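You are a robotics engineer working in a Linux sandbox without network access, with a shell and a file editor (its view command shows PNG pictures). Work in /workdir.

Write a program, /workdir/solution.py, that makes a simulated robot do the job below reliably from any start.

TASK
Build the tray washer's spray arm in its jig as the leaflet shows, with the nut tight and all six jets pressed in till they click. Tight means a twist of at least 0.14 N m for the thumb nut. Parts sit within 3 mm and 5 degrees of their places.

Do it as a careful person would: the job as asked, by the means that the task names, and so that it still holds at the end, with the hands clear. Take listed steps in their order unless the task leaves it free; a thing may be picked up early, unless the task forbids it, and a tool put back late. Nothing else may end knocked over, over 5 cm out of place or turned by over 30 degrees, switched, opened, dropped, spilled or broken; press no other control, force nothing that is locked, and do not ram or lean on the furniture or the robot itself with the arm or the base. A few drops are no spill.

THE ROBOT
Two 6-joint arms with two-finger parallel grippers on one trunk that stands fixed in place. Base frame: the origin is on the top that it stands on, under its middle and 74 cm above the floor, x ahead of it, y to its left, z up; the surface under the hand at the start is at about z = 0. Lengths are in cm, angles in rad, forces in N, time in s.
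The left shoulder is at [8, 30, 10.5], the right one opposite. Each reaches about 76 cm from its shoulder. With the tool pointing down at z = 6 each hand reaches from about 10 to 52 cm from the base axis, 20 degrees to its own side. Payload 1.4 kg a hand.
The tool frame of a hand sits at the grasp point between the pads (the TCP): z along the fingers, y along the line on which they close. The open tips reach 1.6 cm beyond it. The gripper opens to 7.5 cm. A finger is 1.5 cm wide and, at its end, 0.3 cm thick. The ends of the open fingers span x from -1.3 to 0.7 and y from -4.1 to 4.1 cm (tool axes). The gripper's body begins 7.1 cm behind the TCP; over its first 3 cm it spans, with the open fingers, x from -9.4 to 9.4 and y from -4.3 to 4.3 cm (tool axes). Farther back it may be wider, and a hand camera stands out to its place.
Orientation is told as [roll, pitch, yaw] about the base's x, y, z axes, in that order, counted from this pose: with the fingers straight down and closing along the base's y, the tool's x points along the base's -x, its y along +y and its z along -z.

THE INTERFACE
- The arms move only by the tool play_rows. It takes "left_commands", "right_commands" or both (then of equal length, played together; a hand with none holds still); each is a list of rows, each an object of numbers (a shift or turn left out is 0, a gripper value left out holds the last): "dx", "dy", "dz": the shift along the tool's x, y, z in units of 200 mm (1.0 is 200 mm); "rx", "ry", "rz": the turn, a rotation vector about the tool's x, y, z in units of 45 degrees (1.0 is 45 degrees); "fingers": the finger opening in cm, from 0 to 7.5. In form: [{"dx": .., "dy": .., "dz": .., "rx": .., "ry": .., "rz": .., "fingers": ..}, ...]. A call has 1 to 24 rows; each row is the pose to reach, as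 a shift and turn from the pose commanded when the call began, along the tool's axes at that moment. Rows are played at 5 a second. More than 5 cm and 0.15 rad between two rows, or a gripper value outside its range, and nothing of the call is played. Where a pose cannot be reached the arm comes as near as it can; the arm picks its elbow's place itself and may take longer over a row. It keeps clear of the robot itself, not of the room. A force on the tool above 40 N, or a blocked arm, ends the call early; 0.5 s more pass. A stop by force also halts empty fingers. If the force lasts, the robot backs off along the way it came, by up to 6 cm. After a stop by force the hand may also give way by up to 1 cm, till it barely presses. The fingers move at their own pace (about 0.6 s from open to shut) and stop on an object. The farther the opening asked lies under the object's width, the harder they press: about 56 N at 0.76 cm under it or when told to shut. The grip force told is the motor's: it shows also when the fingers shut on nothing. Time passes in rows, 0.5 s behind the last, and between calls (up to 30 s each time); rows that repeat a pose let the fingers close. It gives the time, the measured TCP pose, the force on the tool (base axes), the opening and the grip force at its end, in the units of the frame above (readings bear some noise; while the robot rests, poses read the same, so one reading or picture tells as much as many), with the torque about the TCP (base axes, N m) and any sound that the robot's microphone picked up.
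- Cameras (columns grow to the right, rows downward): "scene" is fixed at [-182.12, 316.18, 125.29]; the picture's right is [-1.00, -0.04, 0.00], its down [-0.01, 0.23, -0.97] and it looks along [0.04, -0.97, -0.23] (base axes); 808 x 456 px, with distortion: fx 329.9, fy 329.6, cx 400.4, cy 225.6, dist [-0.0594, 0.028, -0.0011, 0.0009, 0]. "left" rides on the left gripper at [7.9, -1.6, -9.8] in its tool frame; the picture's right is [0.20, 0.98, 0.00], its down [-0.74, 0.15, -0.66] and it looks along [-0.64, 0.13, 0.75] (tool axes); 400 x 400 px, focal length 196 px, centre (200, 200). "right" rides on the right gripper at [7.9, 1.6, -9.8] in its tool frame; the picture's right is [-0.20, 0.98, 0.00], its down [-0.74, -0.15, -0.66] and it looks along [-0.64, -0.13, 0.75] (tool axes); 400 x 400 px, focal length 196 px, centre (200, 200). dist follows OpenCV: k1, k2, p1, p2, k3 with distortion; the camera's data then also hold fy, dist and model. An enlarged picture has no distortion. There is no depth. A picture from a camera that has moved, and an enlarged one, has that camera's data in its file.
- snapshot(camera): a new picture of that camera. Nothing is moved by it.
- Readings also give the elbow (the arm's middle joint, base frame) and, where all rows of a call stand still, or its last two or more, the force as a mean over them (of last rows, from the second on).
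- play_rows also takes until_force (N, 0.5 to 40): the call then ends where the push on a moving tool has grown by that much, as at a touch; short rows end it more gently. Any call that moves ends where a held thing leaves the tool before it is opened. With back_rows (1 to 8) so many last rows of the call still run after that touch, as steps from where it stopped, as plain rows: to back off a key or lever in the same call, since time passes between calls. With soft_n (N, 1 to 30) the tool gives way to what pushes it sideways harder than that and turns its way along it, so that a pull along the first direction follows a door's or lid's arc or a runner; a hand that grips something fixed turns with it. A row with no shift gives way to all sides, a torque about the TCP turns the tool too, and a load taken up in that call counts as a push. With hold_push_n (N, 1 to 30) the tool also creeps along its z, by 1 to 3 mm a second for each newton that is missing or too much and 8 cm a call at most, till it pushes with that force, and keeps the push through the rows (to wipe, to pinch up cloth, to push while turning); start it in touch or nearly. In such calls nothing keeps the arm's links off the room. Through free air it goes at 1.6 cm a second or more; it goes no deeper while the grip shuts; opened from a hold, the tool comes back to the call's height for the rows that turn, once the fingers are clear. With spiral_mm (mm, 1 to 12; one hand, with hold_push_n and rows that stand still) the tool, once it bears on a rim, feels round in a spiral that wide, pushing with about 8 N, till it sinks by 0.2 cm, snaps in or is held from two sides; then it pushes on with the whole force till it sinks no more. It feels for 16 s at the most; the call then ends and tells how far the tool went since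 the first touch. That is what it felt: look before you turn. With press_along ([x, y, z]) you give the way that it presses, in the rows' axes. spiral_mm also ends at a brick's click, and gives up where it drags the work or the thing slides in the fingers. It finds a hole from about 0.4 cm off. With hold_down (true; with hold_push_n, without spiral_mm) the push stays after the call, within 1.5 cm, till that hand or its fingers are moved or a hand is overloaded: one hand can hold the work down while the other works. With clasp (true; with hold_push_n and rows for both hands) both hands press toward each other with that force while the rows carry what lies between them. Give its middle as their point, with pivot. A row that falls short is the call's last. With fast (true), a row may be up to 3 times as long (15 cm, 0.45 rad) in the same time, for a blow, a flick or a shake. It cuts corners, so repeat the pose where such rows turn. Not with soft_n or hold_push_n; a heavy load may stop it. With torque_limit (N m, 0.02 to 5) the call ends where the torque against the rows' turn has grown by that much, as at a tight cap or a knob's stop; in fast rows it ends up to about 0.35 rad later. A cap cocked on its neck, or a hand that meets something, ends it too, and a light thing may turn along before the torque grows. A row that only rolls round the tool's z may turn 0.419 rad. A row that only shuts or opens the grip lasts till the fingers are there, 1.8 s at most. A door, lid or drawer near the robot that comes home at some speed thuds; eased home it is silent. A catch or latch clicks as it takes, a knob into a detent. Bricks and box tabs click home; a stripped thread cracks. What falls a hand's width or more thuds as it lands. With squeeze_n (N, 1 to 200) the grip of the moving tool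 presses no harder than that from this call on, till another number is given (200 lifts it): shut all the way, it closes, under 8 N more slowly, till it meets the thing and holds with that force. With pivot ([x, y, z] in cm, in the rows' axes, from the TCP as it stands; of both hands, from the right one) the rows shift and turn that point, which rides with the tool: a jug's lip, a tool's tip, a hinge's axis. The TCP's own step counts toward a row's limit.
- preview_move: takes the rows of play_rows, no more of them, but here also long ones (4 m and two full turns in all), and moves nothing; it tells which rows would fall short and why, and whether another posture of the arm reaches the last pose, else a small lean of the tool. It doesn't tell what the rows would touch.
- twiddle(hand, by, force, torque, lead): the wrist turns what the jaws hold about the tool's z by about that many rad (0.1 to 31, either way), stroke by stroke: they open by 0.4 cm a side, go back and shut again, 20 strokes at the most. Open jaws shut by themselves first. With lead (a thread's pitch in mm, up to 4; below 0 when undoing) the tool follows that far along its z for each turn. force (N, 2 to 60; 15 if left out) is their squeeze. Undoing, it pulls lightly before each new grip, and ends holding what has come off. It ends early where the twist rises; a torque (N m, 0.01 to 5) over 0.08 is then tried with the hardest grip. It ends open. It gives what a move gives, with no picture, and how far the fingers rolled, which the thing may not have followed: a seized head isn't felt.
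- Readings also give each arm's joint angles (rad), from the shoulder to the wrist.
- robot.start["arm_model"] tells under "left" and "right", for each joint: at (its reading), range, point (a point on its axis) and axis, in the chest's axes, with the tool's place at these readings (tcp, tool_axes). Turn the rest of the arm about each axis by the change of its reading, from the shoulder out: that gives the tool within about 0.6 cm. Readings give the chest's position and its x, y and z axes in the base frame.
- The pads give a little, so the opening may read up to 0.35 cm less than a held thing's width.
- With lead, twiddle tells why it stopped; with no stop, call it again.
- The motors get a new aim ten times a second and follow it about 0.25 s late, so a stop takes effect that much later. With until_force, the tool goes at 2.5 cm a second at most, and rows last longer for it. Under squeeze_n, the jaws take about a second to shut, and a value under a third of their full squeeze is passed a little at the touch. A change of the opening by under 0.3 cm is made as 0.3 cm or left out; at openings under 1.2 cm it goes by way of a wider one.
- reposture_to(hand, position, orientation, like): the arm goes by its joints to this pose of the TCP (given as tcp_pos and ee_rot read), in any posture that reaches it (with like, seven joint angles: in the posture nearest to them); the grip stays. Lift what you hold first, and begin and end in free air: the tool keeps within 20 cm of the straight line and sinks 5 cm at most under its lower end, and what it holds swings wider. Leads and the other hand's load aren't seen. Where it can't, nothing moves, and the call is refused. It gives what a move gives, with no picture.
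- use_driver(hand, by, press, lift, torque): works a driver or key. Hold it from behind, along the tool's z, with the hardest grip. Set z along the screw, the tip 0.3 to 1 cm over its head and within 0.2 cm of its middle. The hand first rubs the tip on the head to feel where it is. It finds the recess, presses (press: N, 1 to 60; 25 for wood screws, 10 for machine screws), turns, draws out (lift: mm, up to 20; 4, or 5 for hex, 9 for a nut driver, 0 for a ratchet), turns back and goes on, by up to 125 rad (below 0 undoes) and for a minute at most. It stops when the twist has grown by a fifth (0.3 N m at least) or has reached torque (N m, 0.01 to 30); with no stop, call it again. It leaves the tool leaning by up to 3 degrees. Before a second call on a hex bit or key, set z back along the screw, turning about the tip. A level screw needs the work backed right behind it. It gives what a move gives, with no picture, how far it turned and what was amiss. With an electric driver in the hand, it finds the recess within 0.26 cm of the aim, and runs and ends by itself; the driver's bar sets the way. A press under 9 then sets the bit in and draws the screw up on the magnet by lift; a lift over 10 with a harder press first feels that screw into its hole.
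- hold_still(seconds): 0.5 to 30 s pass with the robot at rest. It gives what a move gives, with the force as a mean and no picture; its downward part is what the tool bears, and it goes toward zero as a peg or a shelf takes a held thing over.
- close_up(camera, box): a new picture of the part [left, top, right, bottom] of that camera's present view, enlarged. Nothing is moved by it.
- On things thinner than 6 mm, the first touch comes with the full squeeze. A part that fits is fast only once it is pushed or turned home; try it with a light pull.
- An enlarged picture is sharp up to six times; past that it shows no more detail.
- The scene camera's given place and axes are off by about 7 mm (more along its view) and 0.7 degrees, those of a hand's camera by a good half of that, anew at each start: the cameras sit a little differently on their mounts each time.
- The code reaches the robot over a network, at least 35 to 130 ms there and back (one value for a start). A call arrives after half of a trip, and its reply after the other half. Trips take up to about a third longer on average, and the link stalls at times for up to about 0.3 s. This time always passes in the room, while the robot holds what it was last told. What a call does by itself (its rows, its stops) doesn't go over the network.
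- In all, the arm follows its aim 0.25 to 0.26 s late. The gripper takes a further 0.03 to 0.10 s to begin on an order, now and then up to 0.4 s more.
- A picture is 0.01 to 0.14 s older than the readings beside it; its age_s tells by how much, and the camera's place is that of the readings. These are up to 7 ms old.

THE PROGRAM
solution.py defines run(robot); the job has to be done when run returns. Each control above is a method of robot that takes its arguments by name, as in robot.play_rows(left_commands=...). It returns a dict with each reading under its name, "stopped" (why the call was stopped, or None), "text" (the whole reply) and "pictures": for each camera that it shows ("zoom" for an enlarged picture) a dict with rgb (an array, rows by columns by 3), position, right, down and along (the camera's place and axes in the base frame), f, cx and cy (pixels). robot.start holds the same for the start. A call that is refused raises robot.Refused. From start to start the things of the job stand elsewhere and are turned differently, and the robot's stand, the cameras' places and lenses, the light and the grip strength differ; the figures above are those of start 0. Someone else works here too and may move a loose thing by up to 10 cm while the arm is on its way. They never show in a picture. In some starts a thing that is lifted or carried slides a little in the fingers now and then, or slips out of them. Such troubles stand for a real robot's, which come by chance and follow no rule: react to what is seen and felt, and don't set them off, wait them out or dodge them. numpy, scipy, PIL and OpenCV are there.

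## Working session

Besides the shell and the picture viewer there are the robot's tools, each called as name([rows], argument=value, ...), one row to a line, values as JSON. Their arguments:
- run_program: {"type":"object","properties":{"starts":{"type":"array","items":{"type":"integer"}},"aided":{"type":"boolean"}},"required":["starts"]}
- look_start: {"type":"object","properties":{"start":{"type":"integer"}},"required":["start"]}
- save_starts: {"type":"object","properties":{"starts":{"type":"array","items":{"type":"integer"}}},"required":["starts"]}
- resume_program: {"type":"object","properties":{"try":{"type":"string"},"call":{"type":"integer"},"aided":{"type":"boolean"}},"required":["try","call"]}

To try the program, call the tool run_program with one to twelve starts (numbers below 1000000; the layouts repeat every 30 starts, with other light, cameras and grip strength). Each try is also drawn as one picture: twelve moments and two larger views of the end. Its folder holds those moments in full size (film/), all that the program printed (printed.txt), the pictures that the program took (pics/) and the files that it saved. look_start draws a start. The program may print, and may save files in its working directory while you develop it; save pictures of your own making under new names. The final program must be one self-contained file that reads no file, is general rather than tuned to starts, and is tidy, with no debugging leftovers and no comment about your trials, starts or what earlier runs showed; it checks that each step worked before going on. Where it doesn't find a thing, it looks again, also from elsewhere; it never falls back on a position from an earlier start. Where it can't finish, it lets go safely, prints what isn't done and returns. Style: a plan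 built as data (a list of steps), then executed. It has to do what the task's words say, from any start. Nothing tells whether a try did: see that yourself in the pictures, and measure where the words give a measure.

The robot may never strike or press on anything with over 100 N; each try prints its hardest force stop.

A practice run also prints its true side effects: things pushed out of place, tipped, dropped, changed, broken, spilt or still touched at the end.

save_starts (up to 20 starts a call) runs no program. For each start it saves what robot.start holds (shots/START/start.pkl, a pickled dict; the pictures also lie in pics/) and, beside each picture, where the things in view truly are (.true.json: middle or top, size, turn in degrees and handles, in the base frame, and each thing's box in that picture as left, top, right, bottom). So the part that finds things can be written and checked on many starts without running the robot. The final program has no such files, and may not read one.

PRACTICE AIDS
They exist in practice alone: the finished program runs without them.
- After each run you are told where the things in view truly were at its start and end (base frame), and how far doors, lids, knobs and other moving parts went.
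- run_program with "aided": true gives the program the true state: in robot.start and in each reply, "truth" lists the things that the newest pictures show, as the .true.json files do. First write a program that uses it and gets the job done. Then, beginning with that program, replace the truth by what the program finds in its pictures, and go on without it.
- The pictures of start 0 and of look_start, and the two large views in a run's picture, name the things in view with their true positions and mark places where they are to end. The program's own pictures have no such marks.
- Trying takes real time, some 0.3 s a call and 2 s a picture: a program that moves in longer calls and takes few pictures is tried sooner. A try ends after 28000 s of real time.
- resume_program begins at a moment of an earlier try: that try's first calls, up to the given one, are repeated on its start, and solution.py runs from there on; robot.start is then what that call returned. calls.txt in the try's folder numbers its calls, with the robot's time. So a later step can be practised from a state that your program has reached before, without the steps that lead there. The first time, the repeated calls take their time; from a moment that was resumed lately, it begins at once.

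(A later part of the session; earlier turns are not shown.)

```bash
cd /workdir && ls && wc -l src/* && cat src/a_geometry.py src/b_models.py
```

```text
dev
pics
runs
shots
solution.py
src
start0
   173 src/a_geometry.py
   118 src/b_models.py
   257 src/c_estimation.py
   253 src/d_pictures.py
   390 src/e_finding.py
   328 src/f_planning.py
   174 src/g_moving.py
   293 src/h_handling.py
   184 src/i_job.py
  2170 total
"""Builds the tray washer's spray arm in its jig, in the order of the leaflet.

The arms' readings are off by some degrees, so nothing is done by the readings alone: models of
the parts are fitted to the hand cameras' pictures, and one Kalman filter estimates the poses of
the things together with the errors of both arms.  Lengths are in cm, angles in rad.
"""
import collections
import functools
import itertools

import cv2
import numpy as np
from scipy.spatial import ConvexHull

# ------------------------------------------------------------------------------------------------
# Poses (4 x 4 matrices) and shapes
# ------------------------------------------------------------------------------------------------

X, Y, Z = np.eye(3)
PI = np.pi
inv = np.linalg.inv
norm = np.linalg.norm


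def pose(position=(0, 0, 0), rotation=np.eye(3)):
    T = np.eye(4)
    T[:3, :3], T[:3, 3] = rotation, position
    return T


def shift(x=0.0, y=0.0, z=0.0):
    return pose((x, y, z))


def turn(vector):
    return pose(rotation=cv2.Rodrigues(np.asarray(vector, float))[0])


def nudge(six):
    """The pose with this shift and this rotation vector."""
    return pose(six[:3], turn(six[3:])[:3, :3])


def six(T):
    """Shift and rotation vector of a pose."""
    R = T[:3, :3]
    sine = np.array([R[2, 1] - R[1, 2], R[0, 2] - R[2, 0], R[1, 0] - R[0, 1]]) / 2
    if np.trace(R) > 2.99:
        return np.r_[T[:3, 3], sine * (1 + sine @ sine / 6)]
    return np.r_[T[:3, 3], cv2.Rodrigues(R)[0].ravel()]


def between(A, B, part):
    return A @ nudge(part * six(inv(A) @ B))


def carry(T, points):
    return np.asarray(points) @ T[:3, :3].T + T[:3, 3]


def unit(v):
    return v / np.maximum(norm(v, axis=-1, keepdims=True), 1e-12)


def squared(matrix):
    """The rotation nearest to a matrix."""
    u, _, v = np.linalg.svd(matrix)
    return u @ v


def ramp(value, low, high):
    return np.clip((value - low) / (high - low), 0, 1)


def swing(a, b):
    """The least turn that takes direction a to direction b."""
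    axis = np.cross(a, b)
    if norm(axis) < 1e-9:
        axis = np.cross(a, X + 0.3 * Y + 0.1 * Z)
    return turn(unit(axis) * np.arctan2(norm(np.cross(a, b)), np.dot(a, b)))


def circle(radius, x=0.0, y=0.0, z=0.0, corners=32):
    a = np.arange(corners) * 2 * PI / corners
    return np.c_[x + radius * np.cos(a), y + radius * np.sin(a), np.full(corners, z)]


def lathe(*profile, corners=32):
    """A round body about z, from (radius, height) pairs."""
    return np.array([circle(r, z=z, corners=corners) for r, z in profile])


def stack(*sections):
    """A body of rectangular sections (x0, x1, y0, y1, z)."""
    return np.array([[(x0, y0, z), (x1, y0, z), (x1, y1, z), (x0, y1, z)]
                     for x0, x1, y0, y1, z in sections], float)


def block(length, width, z0, z1, x=0.0):
    return stack(*[(x - length / 2, x + length / 2, -width / 2, width / 2, z) for z in (z0, z1)])


class Shape:
    """A rigid thing: convex solids, and points along its edges with the two faces that meet there.

    bodies are arrays of sections; rims are (outline, outward direction) of dark openings; visible
    tells the points at which an edge stands out in pictures."""

    def __init__(self, bodies, rims=(), step=0.15, visible=lambda x, y, z: True):
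        self.solids, edges = [], []
        for body in bodies:
            edges += self._edges(body)
            slabs = [np.vstack(pair) for pair in zip(body, body[1:])]
            self.solids += [s for s in slabs if np.linalg.svd(s - s.mean(0))[1][2] > 1e-6]
        for outline, out in rims:
            out = np.tile(np.asarray(out, float), (len(outline), 1))
            edges.append((outline, np.roll(outline, -1, 0), out, out, np.ones(len(outline), bool)))
        a, b, left, right, rim = (np.concatenate(column) for column in zip(*edges))
        count = np.ceil(norm(b - a, axis=1) / step - 0.01).astype(int)
        which = np.repeat(np.arange(len(a)), count)
        part = np.concatenate([(np.arange(n) + 0.5) / n for n in count if n])
        self.points = a[which] + part[:, None] * (b - a)[which]
        self.tangents = unit(b - a)[which]
        self.lengths = norm(b - a, axis=1)[which] / count[which]
        self.left, self.right, self.rim = left[which], right[which], rim[which]
        self.sharp = np.sum(self.left * self.right, axis=1) < 0.85
        self.outward = unit(self.left + self.right)
        self.visible = visible(*self.points.T)
        planes = [np.unique(ConvexHull(s).equations.round(7), axis=0) for s in self.solids]
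        self.planes = np.vstack(planes)
        self.first = np.cumsum([0] + [len(p) for p in planes[:-1]])
        self.corners = np.vstack(self.solids)
        self.middle = (self.corners.min(0) + self.corners.max(0)) / 2
        self.half = self.corners.max(0) - self.middle
        self.radius = norm(self.corners - self.middle, axis=1).max()

    @staticmethod
    def _edges(body):
        ends = [np.tile(section.mean(0), (1, len(section), 1)) for section in body[[0, -1]]]
        here = np.concatenate([ends[0], body, ends[1]])
        ahead = np.roll(here, -1, 1)
        faces = np.cross(ahead[1:] - here[:-1], here[1:] - ahead[:-1])
        if np.sum(faces * (here[1:] + ahead[:-1])) < 0:
            return Shape._edges(body[:, ::-1])
        faces = unit(faces)
        around = here[1:-1], ahead[1:-1], faces[1:], faces[:-1]
        along = here[1:-2], here[2:-1], np.roll(faces, 1, 1)[1:-1], faces[1:-1]
        return [tuple(part.reshape(-1, 3) for part in edge) + (np.zeros(edge[0].size // 3, bool),)
                for edge in (around, along)]

    def distance(self, points):
        """How far points lie outside the shape, at the least; below 0 inside."""
        heights = points @ self.planes[:, :3].T + self.planes[:, 3]
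        return np.maximum.reduceat(heights, self.first, axis=1).min(1)

    def hides(self, points, eye, margin):
        """Which points the shape, grown by a margin, hides from the eye."""
        a = points @ self.planes[:, :3].T + self.planes[:, 3] - margin
        b = self.planes[:, :3] @ eye + self.planes[:, 3] - margin
        t = a / np.where(a == b, 1e-12, a - b)
        enter = np.maximum.reduceat(np.where(a > 0, np.where(b > 0, 2, t), 0), self.first, axis=1)
        leave = np.minimum.reduceat(np.where((a <= 0) & (b > 0), t, 1), self.first, axis=1)
        return (enter < leave).any(1)

    def seen_from(self, eye):
        """The edge points that show from the eye, and which of them lie on an outline."""
        ray = unit(eye - self.points)
        left, right = np.sum(ray * self.left, axis=1), np.sum(ray * self.right, axis=1)
        outline = (left > 0) != (right > 0)
        crease = (self.sharp | self.rim) & (np.minimum(left, right) > 0.15)
        index = np.flatnonzero((outline | crease) & self.visible)
        index = index[~self.hides(self.points[index], eye, -0.02)]
        return index, outline[index]


# ------------------------------------------------------------------------------------------------
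# The things of the job and the gripper
# ------------------------------------------------------------------------------------------------

LYING = turn(Y * PI / 2)            # takes a body about z to one about x
PLATE, SEAT, TUBE_SIDE, TUBE_END = 1.2, 3.8, 2.6, 18.0
HOLES = {"blue jet": (-10.5, -5.5, 5.5, 10.5), "red jet": (-16.2, 16.2)}
JETS = {"blue jet": dict(tip=0.3, stem=0.44, length=0.9, radius=0.955, body=1.3, cap=0.56),
        "red jet": dict(tip=0.435, stem=0.575, length=1.8, radius=1.1, body=1.3, cap=0.69)}
JET_HEIGHT = 1.8                    # from a jet's shoulder to its top
PLUG, HEAD = 3.3, 1.5               # lengths of a stopper's two parts
TIP = 1.35                          # the fingers' ends on the tool's z
PAD = np.array([-0.05, 0, TIP - 0.55])          # the point of the pads that a grasp aims with


def jet_shape(tip, stem, length, radius, body, cap):
    return Shape([lathe((tip, -length), (stem, 0.19 - length), (stem, 0), (radius, 0),
                        (radius, body), (cap, JET_HEIGHT), corners=24)],
                 [(circle(0.21, z=JET_HEIGHT, corners=12), Z)])


def stopper_shape():
    sections = [(0.905, 1.27, -HEAD), (0.905, 1.27, 0), (0.94, 0.955, 0), (0.94, 0.955, PLUG - 0.3),
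                (0.79, 0.78, PLUG)]
    body = stack(*[(-h, h, -w, w, z) for h, w, z in sections])
    return Shape([carry(LYING, body)], [(circle(0.66, x=1.88, z=0.94), Z)])


def tube_shape():
    half = TUBE_SIDE / 2
    holes = [(0, 0.85)] + [(x, JETS[k]["stem"] + 0.035) for k in HOLES for x in HOLES[k]]
    rims = [(circle(r, x=x, z=TUBE_SIDE, corners=24), Z) for x, r in holes]
    for end in (-1, 1):
        bore = block(1.98, 1.98, 0, 1)[0]
        rims.append((carry(shift(end * TUBE_END, 0, half) @ LYING, bore), end * X))
    return Shape([block(2 * TUBE_END, TUBE_SIDE, 0, TUBE_SIDE)], rims, step=0.25)


def jig_shape():
    wall = stack((1.86, 2.45, -1.845, 1.845, PLATE), (1.86, 2.45, -1.845, 1.845, 1.81),
                 (2.11, 2.45, -1.845, 1.845, 2.19))
    seat = stack((12.8, 13.97, -1.37, 1.37, PLATE), (12.8, 13.97, -1.37, 1.37, SEAT - 0.02))
    ear = stack((12.8, 13.97, 1.37, 2.05, PLATE), (12.8, 13.97, 1.37, 2.05, 4.71),
                (12.8, 13.97, 1.775, 2.05, 5.31))
    end = [seat, ear, ear * [1, -1, 1], block(2.28, 2.35, 0, 0.42, x=15.95)]
    bodies = [block(29.61, 7.87, 0, PLATE)] + [carry(turn(Z * k * PI / 2), wall) for k in range(4)]
    bodies += [carry(turn(Z * k * PI), body) for k in range(2) for body in end]
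    return Shape(bodies, step=0.25, visible=lambda x, y, z: z > 0.2)


# Sections of a finger: way back from its end, x of both edges, y of the pad at both, thickness.
FINGER = np.array([(0.0, 0.7, -0.52, 0, 0, 0.285), (2.725, 0.71, -2.83, 0.04, 0.07, 0.77),
                   (5.1, 0.75, -4.97, 0.1, 0.235, 1.73), (7.04, 0.88, -9.3, 0.35, 0.67, 2.4),
                   (8.05, 0.88, -9.3, 0.35, 0.67, 2.4)])


@functools.lru_cache(maxsize=64)
def gripper_shape(gap):
    """Both fingers at an opening."""
    finger = np.array([[(far, pad_far, -back), (near, pad, -back), (near, outer, -back),
                        (far, outer, -back)] for back, near, far, pad, pad_far, outer in FINGER])
    finger += [0, gap / 2, TIP]
    return Shape([finger, finger * [1, -1, 1]], step=0.25, visible=lambda x, y, z: z > -6.3)


def gripper_points(camera):
    """Points on the shut gripper, the way each moves as it opens, and the spare room it needs."""
    finger = []
    for back in (0, 0.35, 0.8, 1.3, 2, 2.7, 3.5, 4.3, 5.1, 6, 7):
        near, far, pad, _, outer = (np.interp(back, FINGER[:, 0], column) for column in FINGER.T[1:])
        finger += [(x, y, TIP - back) for x in np.linspace(far, near, 3 + int(back))
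                   for y in (pad, outer)]
    finger = np.array(finger)
    palm = [(x, y, z) for x in np.linspace(-9.4, 1.3, 7) for y in np.linspace(-5.6, 5.6, 7)
            for z in (-6.6, -10.0) if z > -7 or abs(y) > 5 or abs(x + 4.05) > 5]
    lens = carry(camera, list(itertools.product((-1.4, 0, 1.4), (-1.4, 0, 1.4), (-2.2, 0.3))))
    rest = np.vstack([palm, circle(4, -4.4, 0, -13, 12), lens])
    points = np.vstack([finger, finger * [1, -1, 1], rest])
    opening = np.repeat([Y / 2, -Y / 2, 0 * Y], [len(finger), len(finger), len(rest)], axis=0)
    return points, opening, 0.03 * (TIP - points[:, 2])


PALM = Shape([stack((-9.4, 1.3, -5.6, 5.6, -11.0), (-9.4, 1.3, -5.6, 5.6, -6.6))], step=1.0)
SITE = Shape([block(43, 8.6, -1, 9)], step=4.0)     # the room that the work in the jig takes

SHAPES = {
    "jig": jig_shape(),
    "tube": tube_shape(),
    "axle": Shape([block(3.54, 3.54, 0, 1.34),
                   lathe((0.8, 1.34), (0.8, 5.0), (0.645, 5.3), (0.395, 5.3), (0.395, 6.62),
                         (0.295, 6.8), corners=24)]),
    "ring": Shape([lathe((1.64, 0), (1.7, 0.06), (1.7, 1.14), (1.64, 1.2))],
                  [(circle(0.85, z=1.2), Z)]),
    "nut": Shape([lathe((0.87, 0), (0.87, 0.53), (1.52, 0.53), (1.52, 1.52), (1.45, 1.6))],
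                 [(circle(0.437, z=1.6, corners=16), Z)]),
    "stopper": stopper_shape(),
    "holder": Shape([block(15.2, 10, 0, 2.4)], step=0.4),
    "leaflet": Shape([stack((-9.65, 9.65, -21, 21, 0), (5.3, 5.9, -21, 21, 26.5))], step=1.0,
                     visible=lambda x, y, z: x < -9.5 + 0.565 * z),
    "pole": Shape([lathe((5.8, 0), (5.8, 4.5), corners=16), lathe((4.5, 4.5), (4.5, 45), corners=8)],
                  step=1.0),
    "foot": Shape([block(7.6, 20.4, 0, 2.1), lathe((4.6, 2.1), (4.6, 15), corners=8)], step=1.0),
    **{kind: jet_shape(**size) for kind, size in JETS.items()},
}
COLOURS = {"axle": "yellow", "stopper": "yellow", "blue jet": "blue", "red jet": "red",
           "ring": "white", "nut": "black"}
COUNTS = {"axle": 1, "ring": 1, "nut": 1, "stopper": 2, "blue jet": 4, "red jet": 2}
YAWS = {kind: np.arange(count) * PI / 12 for kind, count in
        {"axle": 6, "ring": 1, "nut": 1, "stopper": 24, "blue jet": 24, "red jet": 24}.items()}
RESTING = {"stopper": shift(z=0.94),
           **{kind: shift(-0.6, 0, size["radius"]) @ LYING for kind, size in JETS.items()}}


def resting(kind, x, y, yaw, z=0.0):
    """The pose of a thing that lies on a level top."""
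    return shift(x, y, z) @ turn(Z * yaw) @ RESTING.get(kind, np.eye(4))
```

```bash
cd /workdir && cat src/c_estimation.py src/d_pictures.py
```

```text
# ------------------------------------------------------------------------------------------------
# Kinematics and estimation
# ------------------------------------------------------------------------------------------------

def rotations(axis, angles):
    K = np.cross(np.eye(3), axis)
    angles = np.asarray(angles)[..., None, None]
    return np.eye(3) + np.sin(angles) * K + (1 - np.cos(angles)) * (K @ K)


def angle_about(axis, a, b):
    """The turn about an axis that takes a toward b."""
    return np.arctan2(np.cross(a, b) @ axis, np.sum(a * b, -1) - (a @ axis) * (b @ axis))


class Chain:
    """The kinematics of an arm, for one posture or many at once."""

    USED = [0, 1, 3, 4, 5, 6]
    STIFFNESS = np.array([8000, 8000, 8000, 1000, 1000, 1000])      # of the motors, in N cm / rad

    def __init__(self, model, chest):
        self.at, self.range, point, axis = (np.array(model[key], float)[self.USED]
                                            for key in ("at", "range", "point", "axis"))
        self.point, self.axis = carry(chest, point), unit(axis) @ chest[:3, :3].T
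        self.tool = chest @ pose(model["tcp"], squared(np.array(model["tool_axes"]).T))
        self.wrist = self.point[5] + self.axis[5] * (self.axis[5] @ (self.point[4] - self.point[5]))
        self.wrist_in_tool = inv(self.tool) @ np.r_[self.wrist, 1]

    def hinge(self, joint, angles):
        T = np.zeros(np.shape(angles) + (4, 4))
        T[..., :3, :3] = rotations(self.axis[joint], angles)
        T[..., :3, 3] = self.point[joint] - T[..., :3, :3] @ self.point[joint]
        T[..., 3, 3] = 1
        return T

    def links(self, q):
        hinges = [self.hinge(j, q[..., j] - self.at[j]) for j in range(6)]
        return list(itertools.accumulate(hinges, np.matmul))

    def forward(self, q):
        return self.links(q)[-1] @ self.tool

    def inverse(self, T):
        """The joint angles with the elbow up; nan where the arm is too short."""
        point, axis, across = self.point, self.axis, self.axis[1]
        x0, z0 = self.tool[:3, 0], self.tool[:3, 2]
        wrist = (T @ self.wrist_in_tool)[..., :3]
        base = angle_about(axis[0], self.wrist - point[0], wrist - point[0])
        T = self.hinge(0, -base) @ T
        x, z, wrist = T[..., :3, 0], T[..., :3, 2], (T @ self.wrist_in_tool)[..., :3]
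        sign = np.sign(across @ np.cross(axis[4], z0))
        side = np.arcsin(np.clip(sign * z @ across, -1, 1)) - np.arcsin(sign * z0 @ across)
        pitch = angle_about(across, rotations(axis[4], side) @ z0, z)
        reach = wrist + rotations(across, pitch) @ (point[3] - self.wrist) - point[1]
        upper, lower = point[2] - point[1], point[3] - point[2]
        cosine = (np.sum(reach ** 2, -1) - upper @ upper - lower @ lower) / (
            2 * norm(upper) * norm(lower))
        elbow = np.arccos(np.where(abs(cosine) < 1, cosine, np.nan))
        elbow = elbow - angle_about(across, upper, lower)
        shoulder = angle_about(across, upper + rotations(across, elbow) @ lower, reach)
        back = rotations(axis[4], -side) @ rotations(across, -pitch)
        roll = angle_about(axis[5], x0, (back @ x[..., None])[..., 0])
        return self.at + np.stack([base, shoulder, elbow, pitch - shoulder - elbow, side, roll], -1)

    def lead(self, q, force):
        """How far the motors' aims must lead the joints for the pads to push with a force."""
        tools = self.forward(q[..., None, :] + 1e-4 * np.eye(7, 6, -1))
        work = (tools @ np.r_[PAD, 1])[..., :3] @ force
        return (work[..., 1:] - work[..., :1]) / 1e-4 / self.STIFFNESS

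    def room(self, q):
        """How far the joints are from their nearest limit."""
        room = np.minimum(q - self.range[:, 0], self.range[:, 1] - q)
        room[..., 2] -= 0.35
        return np.nan_to_num(room.min(-1), nan=-1.0)


class Estimate:
    """A pose, or six joint errors, with a block in the belief's covariance."""

    def __init__(self, belief, value, spread):
        self.belief, self.value = belief, value
        self.index = len(belief.covariance) + np.arange(6)
        belief.covariance = np.pad(belief.covariance, (0, 6))
        belief.estimates.append(self)
        self.loosen(spread)

    def correct(self, step):
        self.value = self.value + step if self.value.ndim == 1 else self.value @ nudge(step)

    def loosen(self, spread, axes=np.eye(3)):
        """Adds doubt: standard deviations along and about these axes."""
        root = np.kron(np.eye(2), axes) * spread
        self.belief.covariance[np.ix_(self.index, self.index)] += root @ root.T

    def fade(self, kept):
        """Keeps only a part of each error."""
        self.belief.covariance[self.index] *= np.reshape(kept, (-1, 1))
        self.belief.covariance[:, self.index] *= kept


class Belief:
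    """An iterated Kalman filter over all estimates."""

    def __init__(self):
        self.estimates, self.covariance = [], np.zeros((0, 0))

    @staticmethod
    def slopes(function, estimates):
        value, columns = function(), []
        for estimate in estimates:
            kept = estimate.value
            for step in 1e-4 * np.eye(6):
                estimate.correct(step)
                columns.append((function() - value) / 1e-4)
                estimate.value = kept
        return value, np.array(columns).T, np.concatenate([e.index for e in estimates])

    def doubt(self, relation, estimates):
        """The covariance of a pose that depends on some estimates."""
        back = inv(relation())
        _, J, index = self.slopes(lambda: six(back @ relation()), estimates)
        return J @ self.covariance[np.ix_(index, index)] @ J.T

    def recast(self, estimate, relation, estimates):
        """Makes an estimate the pose that depends on some estimates, with their errors."""
        value = relation()
        _, J, index = self.slopes(lambda: six(inv(value) @ relation()), estimates)
        rows = J @ self.covariance[index]
        rows[:, estimate.index] = rows[:, index] @ J.T
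        self.covariance[estimate.index], self.covariance[:, estimate.index] = rows, rows.T
        estimate.value = value

    def absorb(self, residuals, estimates, widths=(np.inf, np.inf)):
        """Takes in residuals that should be 0 with variance 1; one round for each outlier width."""
        P, total = self.covariance, np.zeros(len(self.covariance))
        for width in widths:
            r, J, index = self.slopes(residuals, estimates)
            weighed = J.T / (1 + (r / width) ** 2) ** 2
            information = weighed @ J
            gain = P[:, index] @ inv(np.eye(len(index)) + information @ P[np.ix_(index, index)])
            step = gain @ weighed @ (J @ total[index] - r) - total
            total += step
            for estimate in self.estimates:
                estimate.correct(step[estimate.index])
        P = P - gain @ information @ P[index]
        self.covariance = (P + P.T) / 2


class Thing(Estimate):
    """A thing in the room; its estimate is in the base frame, or in that of the holding hand."""

    def __init__(self, belief, kind, place, spread):
        super().__init__(belief, place, np.zeros(6))
        self.kind, self.shape = kind, SHAPES[kind]
        self.hand, self.grasp, self.seat = None, None, None
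        self.inspected, self.setbacks, self.tried = False, 0, []
        self.put(place, spread)

    def put(self, place, spread):
        """Starts the estimate anew."""
        self.value = place
        self.fade(np.zeros(6))
        self.stir(spread)

    def stir(self, spread):
        """Adds doubt along and about the axes of the frame that the estimate is in."""
        self.loosen(spread, self.value[:3, :3].T)

    def pass_to(self, hand):
        """Takes the estimate into the frame of a hand, or with None back to the base frame."""
        self.belief.recast(self, lambda: inv(hand.pose) @ self.pose if hand else self.pose,
                           (hand or self.hand).estimates + [self])
        self.hand = hand

    @property
    def pose(self):
        return self.hand.pose @ self.value if self.hand else self.value

    @property
    def middle(self):
        return carry(self.pose, self.shape.middle)

    @property
    def corners(self):
        return carry(self.pose, self.shape.corners)


def camera_pose(data):
    return pose(data["position"], squared(np.array([data[k] for k in ("right", "down", "along")]).T))


class Arm:
    """The readings of one arm, and the estimates of their errors."""

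    PLAY = 0.0023                   # how far the base joint may trail its motor
    DRIFT = np.array([0.002, 0.003, 0.003, 0.003, 0.003, 0.003])    # errors that vary with posture

    def __init__(self, belief, start, name):
        self.name, self.side, self.play = name, 1 if name == "left" else -1, 0.0
        chest = pose(start["chest position"], np.array(start["chest axes"]).T)
        self.chain = Chain(start["arm_model"][name], chest)
        self.joints = self.aim = self.drift_joints = self.chain.at
        self.way_out = None         # a free pose to go back to while the hand is close to things
        self.note(start)
        self.told_mount = inv(self.read) @ camera_pose(start["pictures"][name])
        self.mount = Estimate(belief, self.told_mount, (0.3, 0.3, 0.7, 0.006, 0.006, 0.006))
        self.offset = Estimate(belief, np.zeros(6), (0.012, 0.018, 0.018, 0.055, 0.055, 0.055))
        self.foot = pose(self.chain.point[0])
        self.stand = Estimate(belief, self.foot, (3, 3, 1.5, 0.01, 0.02, 1e-4))
        self.drift = Estimate(belief, np.zeros(6), self.DRIFT)
        self.estimates = [self.stand, self.offset, self.drift, self.mount]
        self.body = gripper_points(self.told_mount)
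        self.cast = np.zeros(3, np.float32)
        self.anchor(belief)

    def anchor(self, belief):
        """Uses that the fingertips lie within some millimetres of where they are read."""
        belief.absorb(lambda: (self.pose - self.read)[:3, 3] / 0.5, self.estimates)

    def note(self, reply):
        """Takes over the readings of a reply."""
        roll, pitch, yaw = reply[self.name + "_ee_rot"]
        self.read = (pose(reply[self.name + "_tcp_pos"]) @ turn(Z * yaw) @ turn(Y * pitch)
                     @ turn(X * roll) @ turn(Y * PI))
        coarse = np.array(reply[self.name + "_joint angles"])[Chain.USED]
        fine = self.chain.inverse(self.read)
        joints = fine if abs(fine - coarse).max() < 0.03 else coarse
        self.play = np.clip(self.play - joints[0] + self.joints[0], -self.PLAY, self.PLAY)
        self.joints = joints
        self.gap, self.grip = reply[self.name + "_finger_gap"], reply[self.name + "_finger_force"]
        self.force, self.torque = (np.array(reply[self.name + key]) for key in ("_force", "_ft_torque"))

    def wander(self, joints):
        """Forgets of the drift as much as the way to this posture calls for."""
        way = abs(joints - self.drift_joints)
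        kept = np.exp(-way / 0.15 - way.max() / 0.6)
        self.drift.value, self.drift_joints = self.drift.value * kept, joints
        self.drift.fade(kept)
        self.drift.loosen(self.DRIFT * np.sqrt(1 - kept ** 2))

    def pose_at(self, joints, play=0.0):
        """Where the tool truly is at these joint readings."""
        joints = joints + self.offset.value + self.drift.value + play * np.eye(6)[0]
        return self.stand.value @ inv(self.foot) @ self.chain.forward(joints)

    def joints_for(self, poses):
        """The joint readings at which the tool truly has these poses."""
        joints = self.chain.inverse(self.foot @ inv(self.stand.value) @ poses)
        return joints - self.offset.value - self.drift.value

    @property
    def pose(self):
        return self.pose_at(self.joints, self.play)


# ------------------------------------------------------------------------------------------------
# Pictures, and fitting shapes to their edges
# ------------------------------------------------------------------------------------------------

def belongs(tones, colour):
    """How far tones (log brightness, log red to green, log blue to green) are of a colour."""
    red, blue = tones[..., 1], tones[..., 2]
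    if colour == "red":
        return ramp(red, 0.3, 0.6) * ramp(blue + 0.5 * red, -0.1, 0.2)
    if colour == "blue":
        return ramp(blue, 0.18, 0.36)
    if colour == "yellow":
        return ramp(-blue - 0.5 * abs(red), 0.15, 0.4)
    return ramp(red, -0.24, -0.12)


def sample(image, pixels):
    pixels = pixels.astype(np.float32)
    flat = pixels.reshape(len(pixels), -1, 2)
    found = cv2.remap(image, flat, None, cv2.INTER_LINEAR, borderMode=cv2.BORDER_REPLICATE)
    return found.reshape(pixels.shape[:-1] + image.shape[2:])


class Picture:
    """A picture of a hand's camera, with the arm's state at that moment."""

    def __init__(self, arm, data):
        self.arm, self.gap, self.play = arm, arm.gap, arm.play
        self.joints = arm.chain.inverse(camera_pose(data) @ inv(arm.told_mount))
        self.rgb, self.f = np.ascontiguousarray(data["rgb"]), data["f"]
        self.centre, self.size = np.array([data["cx"], data["cy"]]) - 0.5, len(self.rgb)
        self.levels, self.enlarged = {}, self.f > 0.6 * self.size

    @property
    def camera(self):
        return self.arm.pose_at(self.joints, self.play) @ self.arm.mount.value

    def tones(self, level):
        if level not in self.levels:
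            logs = np.log(cv2.GaussianBlur(self.rgb.astype(np.float32), (0, 0), 0.65 * level) + 8)
            red, green, blue = cv2.split(logs)
            tones = cv2.merge([(red + green + blue) / 3, red - green, blue - green])
            self.levels[level] = tones - self.arm.cast
        return self.levels[level]

    def table_tones(self):
        tones = self.tones(2)[:self.size // 2].reshape(-1, 3)
        table = (tones[:, 1] < -0.15) & (abs(tones[:, 2]) < 0.2)
        return np.median(tones[table] if table.any() else tones, axis=0)

    def shows(self, colour):
        """For each pixel, how far it is of a colour."""
        share = belongs(self.tones(1), colour)
        if colour in ("white", "black"):
            brighter = self.tones(1)[..., 0] - self.table_tones()[0]
            share = share * ramp(brighter if colour == "white" else -brighter, 0.2, 0.45)
            for other in ("red", "blue", "yellow"):
                share = share * (1 - belongs(self.tones(1), other))
        return share

    def project(self, points):
        """Pixels of points in the camera's frame."""
        return points[..., :2] / np.maximum(points[..., 2:], 0.5) * self.f + self.centre

    def rays(self, pixels):
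        return np.c_[(pixels - self.centre) / self.f, np.ones(len(pixels))]

    def ground(self, pixel, height):
        """The point at this height that a pixel shows."""
        camera = self.camera
        ray = camera[:3, :3] @ self.rays(pixel[None])[0]
        return camera[:3, 3] + ray * (height - camera[2, 3]) / min(ray[2], -0.05)

    def inside(self, pixels, margin=0):
        return (pixels.min(-1) >= margin) & (pixels.max(-1) <= self.size - 1 - margin)

    def gripper(self):
        """The gripper's shapes with their poses in the camera's frame."""
        T = inv(self.arm.mount.value)
        return [(gripper_shape(self.gap), T), (PALM, T)]

    def cover(self, shapes, grow=0):
        """The pixels that these (shape, pose in the camera's frame) cover."""
        mask = np.zeros((self.size, self.size), np.uint8)
        for shape, T in shapes:
            for solid in shape.solids:
                corners = carry(T, solid)
                if corners[:, 2].max() > 1:
                    hull = cv2.convexHull(np.round(self.project(corners)).astype(np.int32))
                    cv2.fillConvexPoly(mask, hull, 1)
        return cv2.dilate(mask, np.ones((2 * grow + 1,) * 2)) > 0

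    def best_overlap(self, signs, shape, T, reach):
        """The greatest sum of signs under a shape's outline, and the shift that gives it."""
        cover, reach = self.cover([(shape, T)]).astype(np.uint8), int(reach) + 1
        x, y, width, height = cv2.boundingRect(cover)
        if width == 0:
            return 0.0, np.zeros(2)
        window = np.pad(signs, reach)[y:y + height + 2 * reach, x:x + width + 2 * reach]
        sums = cv2.matchTemplate(window, cover[y:y + height, x:x + width].astype(np.float32),
                                 cv2.TM_CCORR)
        _, best, _, step = cv2.minMaxLoc(sums)
        return best, np.array(step, float) - reach

    def room(self):
        """The pixels that show the room and not the gripper."""
        mask = ~self.cover(self.gripper(), 5)
        mask[max(0, int(self.centre[1] + 0.53 * self.f)):] = False
        return mask


class Edges:
    """The edges of a shape that should show in a picture, at one pose in the camera's frame."""

    def __init__(self, picture, shape, colour, T, blockers):
        self.picture, self.colour = picture, colour
        index, outline = shape.seen_from(inv(T)[:3, 3])
        points = carry(T, shape.points[index])
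        keep = picture.inside(picture.project(points), 3) & (points[:, 2] > 2)
        for other, place in blockers:
            back = inv(place)
            keep[keep] = ~other.hides(carry(back, points[keep]), back[:3, 3], 0.06)
        self.index, self.outline, self.points = index[keep], outline[keep], points[keep]
        self.place(shape, T)

    def place(self, shape, T):
        picture, index, R = self.picture, self.index, T[:3, :3]
        points = self.points = carry(T, shape.points[index])
        self.pixels, self.scale = picture.project(points), picture.f / points[:, 2]
        slope = np.concatenate([np.tile(np.eye(2), (len(index), 1, 1)),
                                -points[:, :2, None] / points[:, 2:, None]], axis=2)
        slope = self.scale[:, None, None] * slope @ R
        along = (slope @ shape.tangents[index, :, None])[..., 0]
        normals = unit(along[:, ::-1] * [-1, 1])
        out = np.sum(normals * (slope @ shape.outward[index, :, None])[..., 0], axis=1)
        self.normals = normals * np.where(out < 0, -1, 1)[:, None]
        self.lengths = shape.lengths[index] * norm(along, axis=1)
        self.motion = np.concatenate([slope, np.cross(shape.points[index, None], slope)], axis=2)
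        self.slopes = (self.normals[:, None] @ self.motion)[:, 0]
        self.weights = np.minimum(self.lengths / 8, 1) * np.where(self.outline, 1, 0.6)

    def fitness(self, inner, outer, outline):
        """How well the tones on both sides of an edge suit the shape's colour."""
        fitness = belongs(inner, self.colour)
        if self.colour in ("red", "blue", "yellow"):
            fitness = fitness * (1 - 0.85 * belongs(outer, self.colour))
        return np.where(outline, 0.15 + 0.85 * fitness, 0.7)

    def sweep(self, doubt):
        """Tries poses along the three main ways of the doubt; gives the best step, its level of
        detail, and steps along the other ways that matter."""
        root = np.linalg.cholesky(doubt + 1e-10 * np.eye(6))
        moves = self.slopes @ root
        spread, ways = np.linalg.eigh(moves.T * self.weights @ moves / self.weights.sum())
        spread, ways = np.sqrt(abs(spread[::-1])), ways[:, ::-1]
        for level in (1, 2, 4, 8):
            counts = np.round(2.5 * spread[:3] / level)
            if np.prod(2 * counts + 1) < 2500 and spread[3] < 2 * level:
                break
        counts = np.minimum(counts, (20, 15, 3))
        grid = np.array(list(itertools.product(*[np.arange(-n, n + 1) for n in counts])))
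        grid = grid * np.maximum(level / spread[:3], 2.5 / (counts + 1))
        steps = grid @ (root @ ways[:, :3]).T
        some = slice(None, None, 1 + len(self.index) // 130)
        pixels = self.pixels[some, None] + steps @ self.motion[some].transpose(0, 2, 1)
        across = 1.3 * level * self.normals[some, None]
        inner, outer = (sample(self.picture.tones(level), pixels + s * across) for s in (-1, 1))
        strength = np.tanh(norm(inner - outer, axis=-1) / 0.3)
        strength *= self.fitness(inner, outer, self.outline[some, None])
        weights = self.weights[some] / self.weights[some].sum()
        scores = weights @ strength - 0.008 * np.sum(grid ** 2, axis=1)
        return steps[scores.argmax()], level, 1.6 * (root @ ways).T[2:][spread[2:] > 0.8]

    def search(self, level, reach=4):
        """For each point, the way along its normal to the likeliest edge, and a weight."""
        steps = np.arange(-reach - 2, reach + 3)
        line = self.pixels[:, None] + level * steps[:, None] * self.normals[:, None]
        aside = 1.5 * level * self.normals[:, None, ::-1] * [-1, 1]
        tones = sum(sample(self.picture.tones(level), line + s * aside) for s in (-1, 0, 1)) / 3
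        change = norm(tones[:, 2:] - tones[:, :-2], axis=-1)
        before, here, after = change[:, :-2], change[:, 1:-1], change[:, 2:]
        strength = np.tanh(here / 0.2) * (here >= before) * (here > after) * (here > 0.035)
        strength *= self.fitness(tones[:, :-4], tones[:, 4:], self.outline[:, None])
        best = (strength * np.exp(-1.2 * (steps[2:-2] / reach) ** 2)).argmax(1)
        before, here, after, strength = (a[np.arange(len(best)), best]
                                         for a in (before, here, after, strength))
        between_pixels = 0.5 * (before - after) / np.minimum(before - 2 * here + after, -1e-6)
        return level * (best - reach + np.clip(between_pixels, -0.5, 0.5)), strength


class Fit:
    """A shape fitted to a picture, starting from a pose in the camera's frame and its covariance.

    quality is the share of the expected edges that was found, evidence their length in pixels."""

    def __init__(self, picture, shape, colour, prior, doubt, blockers, start=np.zeros(6)):
        self.pose, self.quality, self.evidence, self.strain = prior @ nudge(start), 0.0, 0.0, 0.0
        edges = Edges(picture, shape, colour, self.pose, blockers)
        self.expected = edges.lengths.sum()
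        if self.expected < 30:
            return
        step, first, self.untried = edges.sweep(doubt)
        self.pose = self.pose @ nudge(step)
        stiffness = inv(doubt + 1e-10 * np.eye(6))
        for level in [k for k in (8, 4, 2) if k <= max(first, 2)] + [1, 1]:
            edges = Edges(picture, shape, colour, self.pose, blockers)
            if edges.lengths.sum() < 30:
                return
            for reach in (4, 3):
                ways, strength = edges.search(level, reach)
                J, step, astray = edges.slopes, np.zeros(6), six(inv(prior) @ self.pose)
                for width in (4, 2, 1.2):
                    misses = ways - J @ step
                    weights = strength * edges.weights / (0.5 * level) ** 2
                    weights = weights / (1 + (misses / (width * level)) ** 2) ** 2
                    self.information = J.T * weights @ J
                    step = np.linalg.solve(self.information + stiffness,
                                           J.T @ (weights * ways) - stiffness @ astray)
                self.pose = self.pose @ nudge(step)
                edges.place(shape, self.pose)
        misses = ways - J @ step
        self.pull = J.T @ (weights * misses)
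        found = ramp(strength, 0.1, 0.4) / (1 + (misses / (0.8 + 0.02 * edges.scale)) ** 4)
        self.quality = found @ edges.weights / edges.weights.sum()
        self.evidence = found @ edges.lengths
        self.strain = (astray + step) @ stiffness @ (astray + step)
        self.size = norm(edges.points.std(0))
        self.sight = inv(self.pose) @ np.r_[edges.points.mean(0), 1], inv(self.pose)[:3, 3]

    @classmethod
    def best(cls, *problem):
        """The best of the fits that start from the prior and from poses round it."""
        fits = [cls(*problem)]
        if fits[0].quality:
            fits += [cls(*problem, sign * step) for step in fits[0].untried for sign in (-1, 1)]
        return max(fits, key=lambda fit: fit.quality - 0.001 * fit.strain)

    def residuals(self):
        """A function of the true pose that is zero if the fit is right, with the model's errors
        allowed for."""
        middle, eye = self.sight[0][:3], self.sight[1]
        ray = (middle - eye) * 0.02 / (1.5 + self.size)
        floor = np.diag([0.015 ** 2] * 3 + [(0.001 + 0.01 / self.size) ** 2] * 3)
        floor[:3, :3] += np.outer(ray, ray)
        lever = np.eye(6)
        lever[:3, 3:] = np.cross(np.eye(3), middle)
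        soften = inv(np.eye(6) + self.information @ lever @ floor @ lever.T)
        values, vectors = np.linalg.eigh(soften @ self.information)
        values = np.sqrt(np.maximum(values, 1e-6))
        aim, back = vectors.T @ soften @ self.pull / values, inv(self.pose)
        return lambda T: values * (vectors.T @ six(back @ T)) - aim
```

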